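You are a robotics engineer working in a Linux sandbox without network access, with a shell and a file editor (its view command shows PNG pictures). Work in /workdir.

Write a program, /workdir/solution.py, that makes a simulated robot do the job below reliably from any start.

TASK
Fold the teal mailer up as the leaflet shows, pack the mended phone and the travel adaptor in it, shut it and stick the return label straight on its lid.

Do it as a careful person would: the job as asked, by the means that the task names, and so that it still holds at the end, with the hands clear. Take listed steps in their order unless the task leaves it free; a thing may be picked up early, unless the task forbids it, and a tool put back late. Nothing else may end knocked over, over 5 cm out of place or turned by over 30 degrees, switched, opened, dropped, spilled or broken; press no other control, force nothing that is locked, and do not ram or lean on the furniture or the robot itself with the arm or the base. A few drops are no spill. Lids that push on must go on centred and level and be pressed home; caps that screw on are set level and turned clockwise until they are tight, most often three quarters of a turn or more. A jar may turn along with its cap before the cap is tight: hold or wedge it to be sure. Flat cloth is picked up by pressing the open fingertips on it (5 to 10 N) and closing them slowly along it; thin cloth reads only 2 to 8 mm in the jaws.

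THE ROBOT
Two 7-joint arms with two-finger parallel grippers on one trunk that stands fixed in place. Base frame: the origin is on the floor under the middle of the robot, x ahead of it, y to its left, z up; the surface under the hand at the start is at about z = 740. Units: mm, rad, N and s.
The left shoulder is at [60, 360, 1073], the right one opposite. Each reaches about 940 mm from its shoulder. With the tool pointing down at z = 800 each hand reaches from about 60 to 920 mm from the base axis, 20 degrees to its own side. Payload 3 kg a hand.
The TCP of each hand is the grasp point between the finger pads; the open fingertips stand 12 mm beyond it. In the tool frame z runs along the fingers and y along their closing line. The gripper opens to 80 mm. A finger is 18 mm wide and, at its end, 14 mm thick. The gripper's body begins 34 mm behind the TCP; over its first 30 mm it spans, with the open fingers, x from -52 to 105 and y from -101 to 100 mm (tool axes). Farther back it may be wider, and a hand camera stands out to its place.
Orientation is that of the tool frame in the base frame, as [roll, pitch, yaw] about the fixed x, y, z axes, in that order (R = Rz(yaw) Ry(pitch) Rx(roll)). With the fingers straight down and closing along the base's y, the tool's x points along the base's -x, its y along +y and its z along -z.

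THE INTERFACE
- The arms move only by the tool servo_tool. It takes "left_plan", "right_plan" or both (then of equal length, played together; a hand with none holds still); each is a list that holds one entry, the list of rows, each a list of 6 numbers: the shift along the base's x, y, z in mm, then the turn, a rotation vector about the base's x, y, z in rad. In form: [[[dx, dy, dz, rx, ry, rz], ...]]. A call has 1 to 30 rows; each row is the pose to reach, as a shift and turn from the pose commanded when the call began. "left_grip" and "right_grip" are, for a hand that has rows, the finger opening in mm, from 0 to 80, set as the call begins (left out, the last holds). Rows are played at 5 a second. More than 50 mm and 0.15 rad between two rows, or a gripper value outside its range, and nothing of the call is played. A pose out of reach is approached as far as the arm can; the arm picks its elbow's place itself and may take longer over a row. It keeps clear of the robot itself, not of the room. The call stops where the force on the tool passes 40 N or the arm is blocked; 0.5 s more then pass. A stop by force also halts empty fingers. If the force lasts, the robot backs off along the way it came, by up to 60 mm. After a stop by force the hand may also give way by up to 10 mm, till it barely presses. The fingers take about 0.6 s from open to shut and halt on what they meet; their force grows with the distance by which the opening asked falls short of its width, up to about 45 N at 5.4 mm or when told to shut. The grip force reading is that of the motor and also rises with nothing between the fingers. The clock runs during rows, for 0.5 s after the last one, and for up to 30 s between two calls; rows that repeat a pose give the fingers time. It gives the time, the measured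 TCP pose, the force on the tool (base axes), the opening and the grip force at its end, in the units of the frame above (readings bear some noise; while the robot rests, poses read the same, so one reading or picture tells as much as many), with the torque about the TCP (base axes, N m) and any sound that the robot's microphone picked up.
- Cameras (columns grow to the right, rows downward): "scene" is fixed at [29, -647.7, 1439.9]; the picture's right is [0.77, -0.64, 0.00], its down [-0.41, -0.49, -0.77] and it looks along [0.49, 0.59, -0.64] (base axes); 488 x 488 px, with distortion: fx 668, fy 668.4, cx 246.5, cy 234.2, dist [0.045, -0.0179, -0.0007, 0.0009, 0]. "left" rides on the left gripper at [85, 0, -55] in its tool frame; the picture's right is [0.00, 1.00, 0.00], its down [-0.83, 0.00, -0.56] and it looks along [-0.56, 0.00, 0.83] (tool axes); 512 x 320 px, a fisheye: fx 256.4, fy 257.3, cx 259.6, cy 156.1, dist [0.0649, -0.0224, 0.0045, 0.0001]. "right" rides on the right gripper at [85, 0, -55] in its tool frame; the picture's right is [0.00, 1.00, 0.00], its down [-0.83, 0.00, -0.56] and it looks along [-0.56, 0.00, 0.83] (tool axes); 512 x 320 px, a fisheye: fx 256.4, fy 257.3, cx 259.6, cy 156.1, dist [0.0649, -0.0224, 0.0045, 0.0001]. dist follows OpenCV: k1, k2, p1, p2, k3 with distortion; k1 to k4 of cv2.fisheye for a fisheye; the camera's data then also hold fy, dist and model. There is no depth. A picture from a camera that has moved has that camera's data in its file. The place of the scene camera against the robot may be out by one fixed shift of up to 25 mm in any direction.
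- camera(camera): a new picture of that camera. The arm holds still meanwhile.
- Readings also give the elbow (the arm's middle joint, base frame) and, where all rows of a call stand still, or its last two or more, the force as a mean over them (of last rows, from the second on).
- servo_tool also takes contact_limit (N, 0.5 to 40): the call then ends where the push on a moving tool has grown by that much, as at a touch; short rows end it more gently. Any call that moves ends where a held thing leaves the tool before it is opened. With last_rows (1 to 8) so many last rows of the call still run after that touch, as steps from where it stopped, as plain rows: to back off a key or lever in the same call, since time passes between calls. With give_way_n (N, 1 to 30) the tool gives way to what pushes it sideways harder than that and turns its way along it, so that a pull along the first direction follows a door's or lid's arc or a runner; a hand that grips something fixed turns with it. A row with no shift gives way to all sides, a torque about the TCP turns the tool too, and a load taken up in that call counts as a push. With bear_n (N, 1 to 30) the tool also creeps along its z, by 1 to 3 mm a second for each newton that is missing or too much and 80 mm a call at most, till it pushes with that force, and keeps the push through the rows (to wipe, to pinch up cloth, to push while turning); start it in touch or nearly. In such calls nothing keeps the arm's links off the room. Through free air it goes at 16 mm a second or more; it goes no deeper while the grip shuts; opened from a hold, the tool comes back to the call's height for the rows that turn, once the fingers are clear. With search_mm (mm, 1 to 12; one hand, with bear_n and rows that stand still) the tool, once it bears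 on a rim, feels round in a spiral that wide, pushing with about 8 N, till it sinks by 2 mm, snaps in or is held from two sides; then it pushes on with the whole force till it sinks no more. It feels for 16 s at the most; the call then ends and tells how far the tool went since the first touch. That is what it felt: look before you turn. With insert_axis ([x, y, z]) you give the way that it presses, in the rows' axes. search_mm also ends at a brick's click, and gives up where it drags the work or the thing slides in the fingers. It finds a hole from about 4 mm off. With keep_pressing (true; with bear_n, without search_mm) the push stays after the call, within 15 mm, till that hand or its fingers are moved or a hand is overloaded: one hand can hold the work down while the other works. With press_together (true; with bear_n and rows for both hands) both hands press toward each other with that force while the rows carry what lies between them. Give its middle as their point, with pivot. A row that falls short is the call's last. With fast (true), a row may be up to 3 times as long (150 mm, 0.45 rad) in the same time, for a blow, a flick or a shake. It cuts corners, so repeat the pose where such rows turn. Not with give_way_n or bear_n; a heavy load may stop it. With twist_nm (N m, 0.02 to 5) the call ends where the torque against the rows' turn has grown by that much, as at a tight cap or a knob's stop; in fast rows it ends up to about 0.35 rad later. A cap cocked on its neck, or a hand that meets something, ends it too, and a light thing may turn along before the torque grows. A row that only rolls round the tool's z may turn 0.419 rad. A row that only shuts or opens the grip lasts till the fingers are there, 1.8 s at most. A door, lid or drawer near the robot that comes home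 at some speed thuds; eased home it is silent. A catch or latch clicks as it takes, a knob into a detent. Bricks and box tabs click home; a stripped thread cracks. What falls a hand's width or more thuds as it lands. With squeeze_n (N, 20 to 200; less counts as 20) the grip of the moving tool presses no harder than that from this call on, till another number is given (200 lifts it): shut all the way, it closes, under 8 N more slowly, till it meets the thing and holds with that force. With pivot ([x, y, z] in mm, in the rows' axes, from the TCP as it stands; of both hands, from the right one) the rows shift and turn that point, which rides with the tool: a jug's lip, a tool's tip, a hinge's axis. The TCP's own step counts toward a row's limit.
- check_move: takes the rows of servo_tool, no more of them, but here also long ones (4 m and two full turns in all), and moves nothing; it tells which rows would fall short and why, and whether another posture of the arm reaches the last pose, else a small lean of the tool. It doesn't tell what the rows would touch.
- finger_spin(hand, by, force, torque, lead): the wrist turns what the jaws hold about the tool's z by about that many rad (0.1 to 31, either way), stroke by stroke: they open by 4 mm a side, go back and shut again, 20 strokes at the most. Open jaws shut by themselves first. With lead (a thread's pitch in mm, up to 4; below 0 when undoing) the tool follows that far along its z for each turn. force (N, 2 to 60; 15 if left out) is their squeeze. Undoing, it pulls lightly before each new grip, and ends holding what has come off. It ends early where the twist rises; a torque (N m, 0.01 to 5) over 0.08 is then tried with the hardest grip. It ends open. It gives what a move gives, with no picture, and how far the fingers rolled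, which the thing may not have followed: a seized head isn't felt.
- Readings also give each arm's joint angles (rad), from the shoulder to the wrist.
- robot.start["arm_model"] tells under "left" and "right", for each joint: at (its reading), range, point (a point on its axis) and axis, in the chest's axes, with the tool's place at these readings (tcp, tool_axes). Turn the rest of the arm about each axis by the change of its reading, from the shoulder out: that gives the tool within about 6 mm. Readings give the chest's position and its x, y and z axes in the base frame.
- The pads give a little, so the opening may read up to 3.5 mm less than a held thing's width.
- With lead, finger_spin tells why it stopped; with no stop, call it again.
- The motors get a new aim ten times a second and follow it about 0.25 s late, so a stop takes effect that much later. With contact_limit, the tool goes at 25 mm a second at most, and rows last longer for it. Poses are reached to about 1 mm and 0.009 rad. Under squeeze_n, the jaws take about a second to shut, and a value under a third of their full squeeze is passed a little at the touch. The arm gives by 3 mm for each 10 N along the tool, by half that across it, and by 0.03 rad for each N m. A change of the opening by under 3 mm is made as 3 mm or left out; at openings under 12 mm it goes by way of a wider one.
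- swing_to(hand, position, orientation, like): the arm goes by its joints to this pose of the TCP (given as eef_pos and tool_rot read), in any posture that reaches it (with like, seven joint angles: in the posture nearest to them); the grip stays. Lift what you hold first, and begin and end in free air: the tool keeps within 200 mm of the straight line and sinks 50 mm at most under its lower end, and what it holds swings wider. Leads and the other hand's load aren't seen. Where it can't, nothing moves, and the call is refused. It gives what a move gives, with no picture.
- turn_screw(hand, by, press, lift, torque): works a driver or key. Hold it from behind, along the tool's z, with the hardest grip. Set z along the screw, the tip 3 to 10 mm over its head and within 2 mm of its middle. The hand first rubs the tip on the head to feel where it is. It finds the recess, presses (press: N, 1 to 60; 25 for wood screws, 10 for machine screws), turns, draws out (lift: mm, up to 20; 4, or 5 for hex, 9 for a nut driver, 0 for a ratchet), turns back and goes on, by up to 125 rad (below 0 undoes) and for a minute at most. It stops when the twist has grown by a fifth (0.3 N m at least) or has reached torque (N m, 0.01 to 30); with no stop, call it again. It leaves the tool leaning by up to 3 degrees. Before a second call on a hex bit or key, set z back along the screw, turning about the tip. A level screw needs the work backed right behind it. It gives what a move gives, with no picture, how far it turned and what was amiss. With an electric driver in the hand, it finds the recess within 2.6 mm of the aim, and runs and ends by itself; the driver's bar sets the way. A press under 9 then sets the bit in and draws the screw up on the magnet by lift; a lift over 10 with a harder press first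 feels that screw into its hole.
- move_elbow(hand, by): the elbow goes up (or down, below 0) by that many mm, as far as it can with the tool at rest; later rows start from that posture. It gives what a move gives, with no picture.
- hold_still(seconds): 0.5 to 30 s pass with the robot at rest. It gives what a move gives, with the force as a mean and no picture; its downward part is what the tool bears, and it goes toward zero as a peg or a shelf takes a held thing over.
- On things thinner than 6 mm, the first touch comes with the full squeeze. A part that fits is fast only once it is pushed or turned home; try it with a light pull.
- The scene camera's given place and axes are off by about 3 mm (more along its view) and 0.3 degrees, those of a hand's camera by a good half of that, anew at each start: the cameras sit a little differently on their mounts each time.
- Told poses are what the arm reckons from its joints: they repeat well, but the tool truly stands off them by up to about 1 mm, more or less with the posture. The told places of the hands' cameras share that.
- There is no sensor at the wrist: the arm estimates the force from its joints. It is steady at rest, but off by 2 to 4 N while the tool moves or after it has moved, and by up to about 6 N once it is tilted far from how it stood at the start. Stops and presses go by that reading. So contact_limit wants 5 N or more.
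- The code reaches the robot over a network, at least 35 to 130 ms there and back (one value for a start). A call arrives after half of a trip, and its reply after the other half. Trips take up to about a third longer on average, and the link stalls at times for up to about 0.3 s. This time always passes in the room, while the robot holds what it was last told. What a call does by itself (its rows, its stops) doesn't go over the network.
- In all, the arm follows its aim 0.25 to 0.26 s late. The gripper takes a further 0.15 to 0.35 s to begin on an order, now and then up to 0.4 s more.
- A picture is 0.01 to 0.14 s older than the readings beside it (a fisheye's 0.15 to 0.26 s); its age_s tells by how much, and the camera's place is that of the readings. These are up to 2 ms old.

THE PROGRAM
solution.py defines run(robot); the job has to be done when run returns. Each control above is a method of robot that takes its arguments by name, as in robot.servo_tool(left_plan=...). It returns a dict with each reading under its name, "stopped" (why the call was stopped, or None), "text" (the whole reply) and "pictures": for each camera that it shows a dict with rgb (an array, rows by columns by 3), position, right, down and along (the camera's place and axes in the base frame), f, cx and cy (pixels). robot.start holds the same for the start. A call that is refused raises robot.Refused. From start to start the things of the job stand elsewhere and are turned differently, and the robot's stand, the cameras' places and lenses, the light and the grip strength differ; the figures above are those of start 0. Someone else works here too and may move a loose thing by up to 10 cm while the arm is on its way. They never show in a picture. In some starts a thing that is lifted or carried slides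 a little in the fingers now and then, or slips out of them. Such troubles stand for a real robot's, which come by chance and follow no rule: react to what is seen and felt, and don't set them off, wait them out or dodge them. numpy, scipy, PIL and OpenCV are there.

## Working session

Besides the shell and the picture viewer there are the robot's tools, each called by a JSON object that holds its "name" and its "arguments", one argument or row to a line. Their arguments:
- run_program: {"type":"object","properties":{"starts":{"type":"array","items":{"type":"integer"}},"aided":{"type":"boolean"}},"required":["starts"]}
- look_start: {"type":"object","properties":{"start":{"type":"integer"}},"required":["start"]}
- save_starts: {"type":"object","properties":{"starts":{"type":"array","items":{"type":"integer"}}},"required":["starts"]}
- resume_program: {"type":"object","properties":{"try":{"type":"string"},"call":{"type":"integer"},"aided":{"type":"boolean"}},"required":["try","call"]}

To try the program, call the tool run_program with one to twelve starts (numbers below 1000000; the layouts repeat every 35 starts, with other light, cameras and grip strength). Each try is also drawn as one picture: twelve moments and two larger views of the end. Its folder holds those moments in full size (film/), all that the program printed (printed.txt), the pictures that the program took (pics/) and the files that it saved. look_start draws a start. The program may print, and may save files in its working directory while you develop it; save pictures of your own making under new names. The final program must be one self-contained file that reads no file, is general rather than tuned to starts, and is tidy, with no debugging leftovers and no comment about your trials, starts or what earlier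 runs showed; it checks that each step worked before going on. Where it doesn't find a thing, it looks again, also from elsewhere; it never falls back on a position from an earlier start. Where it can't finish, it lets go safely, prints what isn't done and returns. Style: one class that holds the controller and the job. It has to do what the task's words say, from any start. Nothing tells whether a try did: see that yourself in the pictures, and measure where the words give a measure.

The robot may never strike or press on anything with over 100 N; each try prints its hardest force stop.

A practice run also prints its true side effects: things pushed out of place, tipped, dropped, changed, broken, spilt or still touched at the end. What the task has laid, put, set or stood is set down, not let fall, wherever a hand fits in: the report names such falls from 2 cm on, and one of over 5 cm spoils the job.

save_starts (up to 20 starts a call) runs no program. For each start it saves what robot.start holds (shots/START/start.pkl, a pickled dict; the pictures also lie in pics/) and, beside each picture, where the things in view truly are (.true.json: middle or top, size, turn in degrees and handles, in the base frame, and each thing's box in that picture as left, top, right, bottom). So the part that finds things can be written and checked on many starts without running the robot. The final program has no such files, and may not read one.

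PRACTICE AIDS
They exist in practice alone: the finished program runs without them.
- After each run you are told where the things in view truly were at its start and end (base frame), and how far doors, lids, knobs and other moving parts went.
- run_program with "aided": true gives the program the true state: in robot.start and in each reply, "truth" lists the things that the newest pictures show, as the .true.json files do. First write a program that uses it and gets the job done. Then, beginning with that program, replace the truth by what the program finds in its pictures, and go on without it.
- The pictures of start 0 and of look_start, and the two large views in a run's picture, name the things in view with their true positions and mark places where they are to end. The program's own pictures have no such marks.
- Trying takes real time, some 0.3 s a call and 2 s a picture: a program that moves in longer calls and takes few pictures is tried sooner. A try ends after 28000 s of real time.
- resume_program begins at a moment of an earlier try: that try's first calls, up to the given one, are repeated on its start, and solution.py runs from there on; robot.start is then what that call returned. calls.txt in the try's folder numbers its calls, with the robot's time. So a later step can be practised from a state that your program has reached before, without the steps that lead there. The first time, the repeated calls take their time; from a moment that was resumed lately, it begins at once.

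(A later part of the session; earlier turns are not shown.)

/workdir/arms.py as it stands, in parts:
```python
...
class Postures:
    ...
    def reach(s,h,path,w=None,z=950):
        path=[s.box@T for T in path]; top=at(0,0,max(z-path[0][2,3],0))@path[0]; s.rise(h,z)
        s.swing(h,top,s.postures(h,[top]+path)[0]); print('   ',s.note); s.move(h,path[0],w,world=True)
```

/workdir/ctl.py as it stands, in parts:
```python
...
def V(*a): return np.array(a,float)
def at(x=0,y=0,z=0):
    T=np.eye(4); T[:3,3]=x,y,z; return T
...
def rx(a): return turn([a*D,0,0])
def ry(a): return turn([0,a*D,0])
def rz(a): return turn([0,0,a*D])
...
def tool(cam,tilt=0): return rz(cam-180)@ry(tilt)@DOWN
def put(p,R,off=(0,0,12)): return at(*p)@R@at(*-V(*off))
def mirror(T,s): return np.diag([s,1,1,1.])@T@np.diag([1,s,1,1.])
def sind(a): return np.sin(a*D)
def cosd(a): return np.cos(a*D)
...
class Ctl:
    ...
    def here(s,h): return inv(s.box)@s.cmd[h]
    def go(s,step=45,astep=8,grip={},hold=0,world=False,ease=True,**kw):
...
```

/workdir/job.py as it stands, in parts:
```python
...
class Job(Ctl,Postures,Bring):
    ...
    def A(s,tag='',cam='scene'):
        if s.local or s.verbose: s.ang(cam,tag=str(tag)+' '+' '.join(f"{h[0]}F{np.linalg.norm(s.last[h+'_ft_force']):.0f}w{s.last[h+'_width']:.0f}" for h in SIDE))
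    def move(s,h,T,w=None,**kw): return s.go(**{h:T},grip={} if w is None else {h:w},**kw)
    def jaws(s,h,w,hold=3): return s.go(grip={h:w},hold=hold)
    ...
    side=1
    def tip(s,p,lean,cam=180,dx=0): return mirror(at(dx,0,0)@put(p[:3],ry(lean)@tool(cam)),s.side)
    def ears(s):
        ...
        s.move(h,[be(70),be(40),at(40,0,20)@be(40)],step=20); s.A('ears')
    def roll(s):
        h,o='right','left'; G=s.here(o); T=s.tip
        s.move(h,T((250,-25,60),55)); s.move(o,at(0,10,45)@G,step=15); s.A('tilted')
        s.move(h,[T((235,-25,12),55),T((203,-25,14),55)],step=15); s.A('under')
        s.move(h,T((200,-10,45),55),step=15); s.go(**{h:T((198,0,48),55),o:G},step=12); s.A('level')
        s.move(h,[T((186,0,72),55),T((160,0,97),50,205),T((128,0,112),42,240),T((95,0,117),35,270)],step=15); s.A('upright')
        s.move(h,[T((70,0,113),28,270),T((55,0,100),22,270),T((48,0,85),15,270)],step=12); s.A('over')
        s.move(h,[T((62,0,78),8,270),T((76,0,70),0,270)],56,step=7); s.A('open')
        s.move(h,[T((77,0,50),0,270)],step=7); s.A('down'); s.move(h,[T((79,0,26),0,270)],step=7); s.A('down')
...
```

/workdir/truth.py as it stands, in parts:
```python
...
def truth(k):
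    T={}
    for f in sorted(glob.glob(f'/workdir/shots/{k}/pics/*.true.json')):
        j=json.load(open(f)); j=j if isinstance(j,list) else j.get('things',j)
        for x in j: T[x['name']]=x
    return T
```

```bash
cd /workdir && python3 - <<'E'
s=open('job.py').read()
a=s.index("    def tip("); b=s.index("    def roll(")
s=s[:a]+'''    def tip(s,p,lean,cam=180,yaw=0): return mirror(put(p[:3],rz(yaw)@ry(lean)@tool(cam)),s.side)
    def ears(s):
        h='right'; fe=lambda a,z=42:s.tip((84.9+42*cosd(a),-51.5+42*sind(a),z),35,0,-20)
        be=lambda a,B=70:s.tip(at(0,51.5,1.5)@rx(B)@V(84.9+42*cosd(a),31,42*sind(a),1),35,0,-20-0.3*max(a,0))
        s.reach(h,[fe(-40,90),fe(-40),fe(118),be(-45),be(120)],0); s.move(h,fe(-40),step=25)
        s.move(h,[fe(a) for a in range(-30,121,15)],step=12); s.A('front ear')
        s.move(h,[fe(90),fe(60),fe(45),at(45,20,0)@fe(45),at(45,0,0)@be(-45),be(-45)],step=20); s.A('behind')
        s.move(h,[be(a) for a in range(-30,121,15)],step=12); s.A('back ear')
        s.move(h,[be(90),be(60),be(40),at(40,0,20)@be(40)],step=20); s.A('ears')
'''+s[b:]
s=s.replace("s.move(h,T((250,-25,60),55));","s.move(h,[T((220,-25,90),0,270),T((250,-25,70),55)]);")
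s=s.replace("[T((186,0,72),55),T((160,0,97),50,205),T((128,0,112),42,240),T((95,0,117),35,270)],step=15); s.A('upright')","[T((180,0,58),55),T((158,0,74),55),T((132,0,86),50),T((103,0,92),45)],step=15); s.A('upright'); s.move(h,[T((90,0,100),35,225),T((80,0,102),30,270)],step=12); s.A('twisted')")
s=s.replace("[T((70,0,113),28,270),T((55,0,100),22,270),T((48,0,85),15,270)]","[T((64,0,98),26,270),T((54,0,88),22,270),T((50,0,78),15,270)]").replace("[T((62,0,78),8,270),T((76,0,70),0,270)]","[T((64,0,74),8,270),T((78,0,68),0,270)]")
open('job.py','w').write(s)
E
python3 off.py 3 5 -80,25,1.0,0 2>&1 | sed 's/lbe=. //;s/lfe=-. //;s/lW=. //;s/lO=. //' | cut -c1-260
```

```text
== ears
    right margin 0.31 out 233 [-1.0, 1.11, 1.5, 2.51, -1.58, 0.57, 0.39]
[65] front ear lF14w2 rF11w-0 B=68 F=88 rfe=133 | base [-4.9  0.5  3.3] yaw -90.0 tilt 2 | <finb~F:3 >fina~rfe:12 >finb~rfe:4 lF:16 lH:16 rF:14 rH:14 | l:j4 0.55 r:j2 0.38 gap 99PP
[67] behind lF6w2 rF3w-0 B=68 F=88 rbe=20 rfe=71 | base [-3.8  2.3  3.6] yaw -88.8 tilt 2 | <finb~F:4 >fina~rbe:10 >fina~rfe:8 lF:12 lH:11 rF:11 rH:11 | l:j4 0.55 r:j2 0.34 gap 117PP
[69] back ear lF5w2 rF4w-0 B=68 F=88 rbe=121 rfe=71 | base [-2.9  2.3  3.7] yaw -89.1 tilt 2 | >fina~rbe:5 | l:j4 0.55 r:j2 0.36 gap 45PP
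[71] ears lF4w2 rF0w-0 B=67 F=88 rbe=65 rfe=71 | base [-2.5  2.   3.8] yaw -89.3 tilt 3 | >fina~rbe:5 | l:j4 0.55 r:j2 0.42 gap 71PP
== roll
[74] tilted lF2w2 rF0w-0 B=67 F=63 rbe=65 rfe=71 | base [-1.7  4.7 26.5] yaw -90.0 tilt 28 |  | l:j4 0.53 r:j7 0.11 gap 150LP
[76] under lF2w2 rF1w-0 B=67 F=63 rbe=65 rfe=71 rO=2 | base [-1.9  4.6 26.6] yaw -89.9 tilt 29 | >fina~rI:1 | l:j4 0.53 r:j7 0.08 gap 239TC tab 2
[79] level lF6w2 rF1w-0 B=67 F=87 rbe=65 rfe=71 rI=6 rO=19 rT=8 | base [-2.   2.7  5.7] yaw -89.2 tilt 3 | <finb~F:1 >fina~rI:1 | l:j4 0.53 r:j7 0.05 gap 230LC tab 10
[81] upright lF6w2 rF4w-0 B=63 F=86 rbe=71 rfe=85 rI=27 rO=57 rT=39 | base [-2.9  1.5  4.6] yaw -90.0 tilt 3 | <finb~F:8 >fina~rI:4 >finb~rI:5 lF:11 | l:j4 0.55 r:j7 0.02 gap 124LC
[83] twisted lF4w2 rF4w-0 B=63 F=87 rbe=75 rfe=86 rI=33 rO=63 rT=41 | base [-3.   1.   4.5] yaw -90.1 tilt 3 | >fina~rI:4 >finb~rI:4 | l:j4 0.55 r:j7 0.08 gap 80LP
[85] over lF4w2 rF6w-0 B=63 F=87 rbe=77 rfe=86 rI=45 rO=67 rT=59 | base [-3.   1.2  4.5] yaw -90.0 tilt 3 | >fina~rI:3 >finb~rI:6 | l:j4 0.55 r:j2 0.78 gap 22LP
[87] open lF1w2 rF5w56 B=69 F=87 rbe=62 rfe=78 rI=56 rO=26 rT=59 | base [-2.7  1.2  4.3] yaw -90.0 tilt 3 | >finb~rI:10 >padb~rI:5 rF:11 | l:j4 0.55 r:j7 0.81 gap 22LP
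[89] down lF3w2 rF19w57 B=73 F=89 rbe=69 rfe=77 rI=58 rO=19 rT=66 | base [-4.5  2.4  4.5] yaw -90.1 tilt 2 | <finb~F:8 >finb~rI:5 >padb~rI:25 rF:30 rH:13 | l:j4 0.55 r:j7 0.79 gap 24PP
[91] down lF1w2 rF9w56 B=74 F=90 rbe=78 rfe=78 rI=80 rO=2 rT=74 | base [-4.6  2.   4.6] yaw -89.7 tilt 2 | <finb~F:6 >finb~rI:4 >padb~rI:21 rF:26 rH:12 | l:j4 0.55 r:j7 0.78 gap 23PP
== pinch
[93] 40 lF3w2 rF8w40 B=74 F=90 rbe=84 rfe=84 rI=80 rO=8 rT=79 | base [-5.4  2.   4.8] yaw -89.6 tilt 2 | >finb~rI:8 >padb~rI:4 rF:10 | l:j4 0.55 r:j7 0.78 gap 24PP
[95] 28 lF3w2 rF7w28 B=73 F=90 rbe=87 rfe=87 rI=79 rO=11 rT=81 | base [-5.5  1.9  4.8] yaw -89.5 tilt 2 | >finb~rI:9 >padb~rI:2 rF:9 | l:j4 0.55 r:j7 0.78 gap 26PP
[97] 20 lF2w2 rF7w20 B=73 F=90 rbe=87 rfe=87 rI=80 rO=11 rT=82 | base [-5.4  1.9  4.8] yaw -89.5 tilt 2 | >finb~rI:8 >padb~rI:1 rF:8 | l:j4 0.55 r:j7 0.78 gap 28PP
[99] 14 lF2w2 rF7w14 B=73 F=90 rbe=87 rfe=87 rI=80 rO=12 rT=82 | base [-5.4  1.9  4.8] yaw -89.5 tilt 2 | >finb~rI:8 >padb~rI:1 rF:8 | l:j4 0.55 r:j7 0.78 gap 29PP
[101] 0 lF4w2 rF11w2 B=73 F=90 rbe=88 rfe=88 rI=83 rO=13 rT=80 | base [-3.5  1.5  3.9] yaw -89.3 tilt 1 | >finb~rI:9 >pada~rfe:49 >padb~rI:2 >padb~rfe:44 rF:11 | l:j4 0.55 r:j7 0.78 gap 29PP
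```

```bash
cd /workdir && cat truth.py vis.py t3.py && python3 - <<'E'
from truth import truth
import numpy as np
for k in range(35):
    t=truth(k); g=lambda n:(f"{t[n]['centre'][0]:4.0f},{t[n]['centre'][1]:5.0f},{t[n]['yaw']:5.0f}" if n in t else ' '*16)
    print(f'{k:2d}',*[n[:2]+' '+g(n) for n in('teal mailer','label feeder','mailer leaflet','mended phone','travel adaptor')])
E
```

```text
import json,glob
def truth(k):
    T={}
    for f in sorted(glob.glob(f'/workdir/shots/{k}/pics/*.true.json')):
        j=json.load(open(f)); j=j if isinstance(j,list) else j.get('things',j)
        for x in j: T[x['name']]=x
    return T
import numpy as np, cv2, pickle, json
from PIL import Image, ImageDraw
def project(c,P):
    P=np.asarray(P,float); d=P-np.asarray(c['position'])
    x=d@np.asarray(c['right']); y=d@np.asarray(c['down']); z=d@np.asarray(c['along'])
    k=c['dist']
    if c['model']=='fisheye':
        r=np.hypot(x,y)+1e-9; t=np.arctan2(r,z); t2=t*t
        td=t*(1+t2*(k[0]+t2*(k[1]+t2*(k[2]+t2*k[3]))))
        u,v=x/r*td,y/r*td
    else:
        a,b=x/z,y/z; r2=a*a+b*b; g=1+r2*(k[0]+r2*(k[1]+r2*k[4]))
        u=a*g+2*k[2]*a*b+k[3]*(r2+2*a*a); v=b*g+k[2]*(r2+2*b*b)+2*k[3]*a*b
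    return np.stack([c['cx']+c['f']*u,c['cy']+c['fy']*v],-1)
def ortho(c,o,ex,ey,xr,yr,res=0.5):
    xs=np.arange(xr[0],xr[1],res); ys=np.arange(yr[1],yr[0],-res)
    X,Y=np.meshgrid(xs,ys)
    P=np.asarray(o,float)+X[...,None]*np.asarray(ex)+Y[...,None]*np.asarray(ey)
    uv=project(c,P).astype(np.float32)
    return cv2.remap(c['rgb'],uv[...,0],uv[...,1],cv2.INTER_CUBIC)
def grid(im,xr,yr,res,step=20):
    I=Image.fromarray(im); d=ImageDraw.Draw(I,'RGBA')
    for x in range(int(np.ceil(xr[0]/step))*step,int(xr[1]),step):
        u=(x-xr[0])/res; d.line([(u,0),(u,I.height)],fill=(255,255,0,50)); d.text((u+2,2),str(x),fill=(255,0,0))
    for y in range(int(np.ceil(yr[0]/step))*step,int(yr[1]),step):
        v=(yr[1]-y)/res; d.line([(0,v),(I.width,v)],fill=(255,255,0,50)); d.text((2,v),str(y),fill=(255,0,0))
    return np.array(I)
def loadpic(f):
    c=json.load(open(f[:-4]+'.json')); c['rgb']=np.array(Image.open(f).convert('RGB')); return c
from truth import *
exec(open('ctl.py').read()+"SIDE={'left':-1,'right':1}\n"+open('bring.py').read())
import time
for k in range(35):
    T=truth(k); P=lambda n:at(*T[n]['centre'][:2],740)@rz(T[n]['yaw'])
    b=Bring(); b.box=P('teal mailer'); F=P('return label')@at(0,51,0); b.things={'feeder':(F@at(0,-12,0),V(60,72),True)}
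    b.edge=min(465,max(330,spread(b.box,OUTLINE)[:,0].min()-10)); b.wy=max(F[1,3]+335,60); b.things['leaf']=(at(max(b.edge+440,spread(b.box,OUTLINE)[:,0].max()+10)+100,100,0),V(100,220),True); o=[]; t0=time.time()
    for i in range(6):
        a=b.box@MID
        if abs(wrap(yaw_of(a)+90))<1 and np.hypot(a[0,3]-b.edge-121,a[1,3]-b.wy)<2: o.append('ok'); break
        r=b.stroke()
        if not r: o.append('STUCK'); break
        b.box=r[1][-1]; o.append(f"({b.box[0,3]-b.edge:.0f},{b.box[1,3]-b.wy:.0f},{yaw_of(b.box):.0f})")
    print(k,int(b.edge),T['teal mailer']['yaw'],*o,f'{time.time()-t0:.1f}')
 0 te  532,  -63,  -57 la  460, -362,  -66 ma                  me  590,  217,   65 tr  414,  291,   74
 1 te  680,   85,   14 la  713, -235, -106 ma                  me  718,  457,   59 tr  578,  438,  134
 2 te  641,   75,  173 la  651, -290, -122 ma                  me  602,  456,  102 tr  751,  308,  -15
 3 te  554,  -30,  -59 la                  ma                  me  822,  317,  156 tr  475,  297,  -22
 4 te  480,   81, -129 la  457, -324, -128 ma                  me  618,  473,  143 tr  518,  350,  -72
 5 te  574,  -74, -124 la                  ma                  me  592,  206,  -99 tr  720,  185,  -52
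 6 te  597,  -81,  152 la  719, -371,  -75 ma                  me  626,  383,   11 tr  593,  245,  172
 7 te  679,  139,   77 la  621, -234, -112 ma                  me  676,  495,   45 tr  489,  369,  130
 8 te  571,  -22,  -53 la  732, -267, -118 ma                  me  704,  385,  152 tr  498,  217,  -85
 9 te  658, -114, -125 la  649, -371, -121 ma                  me  674,  173, -125 tr  529,  161, -106
10 te  530,    9, -102 la                  ma                  me  539,  325,  -82 tr  681,  165,  -20
11 te  615,  148, -124 la  573, -260, -108 ma                  me  818,  464,  -37 tr  566,  396,  128
12 te  488,   53,  -80 la                  ma                  me  694,  410,  159 tr  564,  344,  178
13 te  490,  217,  -48 la                  ma  929,  103,  -90 me  644,  503,   94 tr  464,  521,  -69
14 te  702, -112,   49 la  509, -390,  -90 ma                  me  635,  222,  -47 tr  767,  232,  158
15 te  582,   77,  -92 la  595, -245,  -57 ma                  me  656,  471, -128 tr  673,  359,  -14
16 te  552,  136,  -78 la                  ma                  me  670,  473,   72 tr  674,  359,  -48
17 te  639,   68,  -34 la  525, -155,  -80 ma                  me  595,  367,   40 tr  694,  434, -179
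18 te  627,  129, -161 la  642, -215,  -98 ma                  me  738,  386,  -52 tr  432,  356, -173
19 te  651,  151,  110 la  588, -198,  -70 ma                  me  659,  521,   90 tr  448,  335,  -11
20 te  614, -105,   64 la                  ma                  me  601,  264,  -87 tr  529,  462,   14
21 te  559,  129,  122 la  522, -369,  -60 ma                  me  621,  339,  -28 tr  745,  147,   94
22 te  492,  -27,  -78 la  569, -369,  -78 ma                  me  698,  176, -167 tr  561,  293,   45
23 te  603,   12,  -50 la  799, -220, -117 ma                  me  787,  362,  -97 tr  543,  318, -178
24 te  448,   14, -108 la  677, -357,  -86 ma                  me  617,  235, -118 tr  721,  362,   -3
25 te  507,  -31,  -74 la  696, -238,  -84 ma                  me  646,  291, -143 tr  551,  406, -168
26 te  601,  114,  171 la  589, -380,  -90 ma                  me  662,  372, -154 tr  539,  376, -165
27 te  595,   38,  -32 la  511, -286,  -88 ma                  me  541,  352, -137 tr  660,  418,  -55
28 te  587,    8,  -19 la  577, -368,  -51 ma                  me  800,  267,  174 tr  445,  183,  131
29 te  461,  113,  -80 la  600, -255,  -72 ma                  me  670,  395,    2 tr  566,  511,  177
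30 te  484,  -84,  -33 la  699, -360, -104 ma                  me  456,  349, -126 tr  666,  200,  -78
31 te  559,   95,  -85 la                  ma                  me  440,  311,   17 tr  573,  496,    6
32 te  699,   90,   35 la  567, -302, -114 ma                  me  757,  345,   82 tr  541,  404,  147
33 te  545,   33,  -99 la  596, -267,  -81 ma                  me  655,  378,   86 tr  496,  517,  148
34 te  553,   53, -116 la                  ma                  me  717,  467,  159 tr  838,  291,  175
```

```bash
cd /workdir && python3 - <<'E'
s=open('job.py').read()
a=s.index("    def roll("); b=s.index("STAGES=")
s=s[:a]+'''    def inner(s,x,z,lean,w,y=0): return mirror(put((x,y,z),ry(lean)@tool(270),(0,w/2,12)),s.side)
    def roll(s):
        h,o='right','left'; G=s.here(o); T=lambda x,y,z,lean=40:s.tip((x,y,z),lean,0,-90); N=s.inner
        s.move(h,[at(30,0,40)@s.here(h),T(208,-70,70)]); s.go(**{h:T(208,-70,32),o:at(0,15,62)@G},step=15); s.A('tilted')
        s.move(h,[T(208,-15,30),T(206,-15,42)],step=15); s.A('under')
        s.go(**{h:T(203,-30,48),o:G},step=15); s.A('level')
        s.move(h,[T(175,-30,50),T(150,-30,51),T(125,-30,58),T(101,-30,64)],step=12); s.A('upright')
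        s.move(h,[T(97,-30,95),N(88,100,20,0,-10),N(95,96,25,0)],step=15); s.A('raised')
        s.move(h,N(95,104,25,64),step=20); s.jaws(h,64); s.A('open')
        s.move(h,[N(76,98,25,64),N(63,88,25,64),N(57,74,25,64)],step=10); s.A('over')
        s.move(h,[N(48,62,25,64),N(43,50,20,64)],step=7); s.A('backed')
        s.move(h,[N(45,38,10,56),N(48,26,0,48)],52,step=5); s.A('down')
    def pinch(s):
        h='right'; T=s.tip
        for w,x in((40,74),(30,78),(22,81),(16,84),(0,85)): s.move(h,T((x,0,26),0,270),w,step=4,hold=2); s.A(w)
'''+s[b:]
s=s.replace("at(45,20,0)@fe(45),at(45,0,0)@be(-45),be(-45)]","at(45,20,0)@fe(45),at(40,10,0)@be(-55),be(-55)]").replace("fe(118),be(-45),be(120)]","fe(118),be(-55),be(130)]").replace("range(-30,121,15)],step=12); s.A('back ear')","range(-30,136,15)],step=12); s.A('back ear')")
open('job.py','w').write(s)
E
python3 off.py 3 5 -80,25,1.0,0 2>&1 | sed 's/lbe=. //;s/lfe=-. //;s/lW=. //;s/lO=. //' | cut -c1-260
```

```text
== ears
    right margin 0.30 out 229 [-1.0, 1.11, 1.5, 2.51, -1.58, 0.57, 0.39]
[65] front ear lF14w2 rF11w-0 B=68 F=88 rfe=133 | base [-4.9  0.5  3.3] yaw -90.0 tilt 2 | <finb~F:3 >fina~rfe:12 >finb~rfe:4 lF:16 lH:16 rF:14 rH:14 | l:j4 0.55 r:j2 0.38 gap 99PP
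[67] behind lF5w2 rF3w-0 B=68 F=88 rbe=15 rfe=72 | base [-1.6  0.8  3.5] yaw -90.1 tilt 2 | >fina~rbe:4 >fina~rfe:8 lF:11 lH:10 rF:8 rH:8 | l:j4 0.55 r:j2 0.33 gap 118PP
[69] back ear lF5w2 rF5w-0 B=66 F=88 rbe=134 rfe=71 | base [-2.8  2.4  3.7] yaw -89.1 tilt 2 | >fina~rbe:5 | l:j4 0.55 r:j2 0.35 gap 31PP
[71] ears lF4w2 rF0w-0 B=65 F=88 rbe=72 rfe=71 | base [-2.4  2.   3.8] yaw -89.3 tilt 3 | >fina~rbe:5 | l:j4 0.55 r:j2 0.41 gap 58PP
== roll
[74] tilted lF1w2 rF0w-0 B=65 F=52 rbe=72 rfe=71 | base [-1.5  3.8 34.8] yaw -90.0 tilt 39 |  | l:j4 0.53 r:j7 0.02 gap 152PP
[76] under lF1w2 rF1w-0 B=65 F=52 rbe=72 rfe=71 rO=5 | base [-1.4  4.1 35.3] yaw -89.7 tilt 39 | >fina~rI:1 | l:j4 0.54 r:j7 0.04 gap 150TP
[78] level lF10w3 rF3w-0 B=65 F=86 rbe=72 rfe=71 rI=4 rO=22 rT=6 | base [-1.   4.7  8. ] yaw -88.3 tilt 4 | <finb~F:10 >fina~rI:3 lF:11 | l:j4 0.53 r:j7 0.10 gap 147LP
[80] upright lF9w3 rF22w-0 B=65 F=89 rbe=86 rfe=87 rI=30 rO=67 rT=74 | base [-8.2  6.4  3.8] yaw -87.3 tilt 2 | <finb~F:21 >fina~rI:22 lF:14 lH:13 rF:24 rH:18 | l:j4 0.55 r:j7 0.08 gap 46PP
[82] raised lF6w2 rF2w-0 B=65 F=87 rbe=72 rfe=84 rI=27 rO=51 rT=56 | base [-5.   3.5  4.5] yaw -88.4 tilt 3 | <finb~F:14 >fina~rI:18 lF:9 lH:9 rF:19 rH:13 | l:j4 0.55 r:j7 0.10 gap 39LP
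[85] open lF6w2 rF2w64 B=65 F=86 rbe=72 rfe=84 rI=23 rO=54 rT=51 | base [-4.4  2.4  4.7] yaw -89.1 tilt 4 | <finb~F:4 >fina~rI:3 | l:j4 0.55 r:j2 0.11 gap 91LP
[87] over lF3w2 rF11w64 B=65 F=87 rbe=76 rfe=85 rI=42 rO=61 rT=65 | base [-4.4  2.4  4.2] yaw -89.2 tilt 3 | <finb~F:3 >fina~rI:10 >pada~rI:3 rF:13 | l:j4 0.55 r:j2 0.08 gap 69LP
[89] backed lF9w2 rF38w65 B=66 F=89 rbe=108 rfe=89 rI=59 rO=79 rT=50 | base [-3.3  3.4  2.8] yaw -89.2 tilt 1 | <finb~F:4 >fina~rI:18 >pada~rI:21 lF:10 rF:39 rH:14 | l:j4 0.55 r:j2 0.06 gap 50LP
[91] HALT force right 40 B=66 F=89 rbe=105 rfe=88 rI=64 rO=78 rT=45 | base [-3.9  2.2  3.3] yaw -89.1 tilt 2 | <finb~F:4 >fina~rI:17 >pada~rI:22 >padb~rO:31 lF:10 rF:40 rH:13 | l:j0 9.00 r:j0 9.00 gap 999
```

```bash
cd /workdir && python3 - <<'E'
s=open('job.py').read()
s=s.replace("s.move(h,[at(30,0,40)@s.here(h),T(208,-70,70)]);","s.reach(h,[T(208,-70,70),T(205,-20,30),T(101,-30,46),N(95,104,25,64),N(48,26,0,48)],z=900);")
s=s.replace("[T(175,-30,50),T(150,-30,51),T(125,-30,58),T(101,-30,64)],step=12); s.A('upright')","[T(175,-30,46),T(150,-30,39),T(132,-30,37),T(116,-30,43),T(101,-30,46)],step=12); s.A('upright')")
s=s.replace("s.move(h,[T(97,-30,95),","s.move(h,[T(106,-30,70),T(100,-30,95),")
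open('job.py','w').write(s)
E
python3 off.py 4 4 -80,25,1.6,0 2>&1 | sed 's/lbe=. //;s/lfe=-. //;s/lW=. //;s/lO=. //' | cut -c1-260;  python3 mk.py rear pinch 42
```

```text
== roll
    right margin 0.40 out 46 [-0.84, -0.91, 1.87, 2.59, 1.83, 0.19, -0.5]
[76] tilted lF1w2 rF0w-0 B=65 F=52 rbe=72 rfe=71 | base [-1.5  3.7 34.9] yaw -90.0 tilt 40 |  | l:j4 0.53 r:j2 0.47 gap 152PP
[78] under lF1w2 rF1w-0 B=65 F=52 rbe=72 rfe=71 rO=5 | base [-1.5  4.  35.4] yaw -89.7 tilt 40 | >fina~rI:1 | l:j4 0.54 r:j2 0.40 gap 150TP
[80] level lF10w3 rF3w-0 B=65 F=86 rbe=72 rfe=71 rI=3 rO=22 rT=5 | base [-1.1  4.7  8.1] yaw -88.3 tilt 4 | <finb~F:9 >fina~rI:3 lF:11 | l:j4 0.53 r:j2 0.43 gap 147LP
[82] upright lF10w3 rF10w-0 B=64 F=89 rbe=89 rfe=89 rI=8 rO=89 rT=8 | base [-9.3  6.9  3.8] yaw -85.7 tilt 2 | <finb~F:22 >fina~rI:12 >fina~rO:22 >fina~rT:22 lF:16 lH:16 rF:24 rH:20 | l:j4 0.55 r:j2 0.47 gap 45PP
[84] raised lF6w2 rF3w-0 B=65 F=87 rbe=84 rfe=88 rI=15 rO=79 rT=20 | base [-5.   3.2  4.7] yaw -88.5 tilt 4 | <finb~F:10 >fina~rI:6 >fina~rO:8 >fina~rT:1 lF:13 lH:10 rF:9 rH:9 | l:j4 0.55 r:j2 0.61 gap 41LP
[87] open lF6w2 rF3w64 B=64 F=87 rbe=83 rfe=88 rI=15 rO=78 rT=18 | base [-4.9  2.3  4.9] yaw -89.0 tilt 4 | <finb~F:3 >fina~rI:4 | l:j4 0.55 r:j3 0.73 gap 91LP
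[89] over lF4w2 rF8w64 B=64 F=87 rbe=87 rfe=89 rI=34 rO=86 rT=54 | base [-4.9  2.5  4.7] yaw -89.0 tilt 4 | <finb~F:1 >fina~rI:7 >pada~rI:3 rF:9 | l:j4 0.55 r:j3 0.65 gap 69LP
[91] backed lF3w2 rF8w64 B=64 F=87 rbe=90 rfe=89 rI=60 rO=88 rT=61 | base [-5.   2.6  4.3] yaw -89.1 tilt 3 | <finb~F:3 >fina~rI:5 >pada~rI:8 rF:11 | l:j4 0.55 r:j3 0.63 gap 50LP
[93] down lF1w2 rF8w52 B=65 F=87 rbe=89 rfe=89 rI=84 rO=88 rT=59 | base [-4.1  2.5  4.2] yaw -89.1 tilt 3 | <finb~F:2 >pada~rI:8 rF:12 | l:j4 0.55 r:j3 0.66 gap 16PP
resume 042_start33 call 38
```

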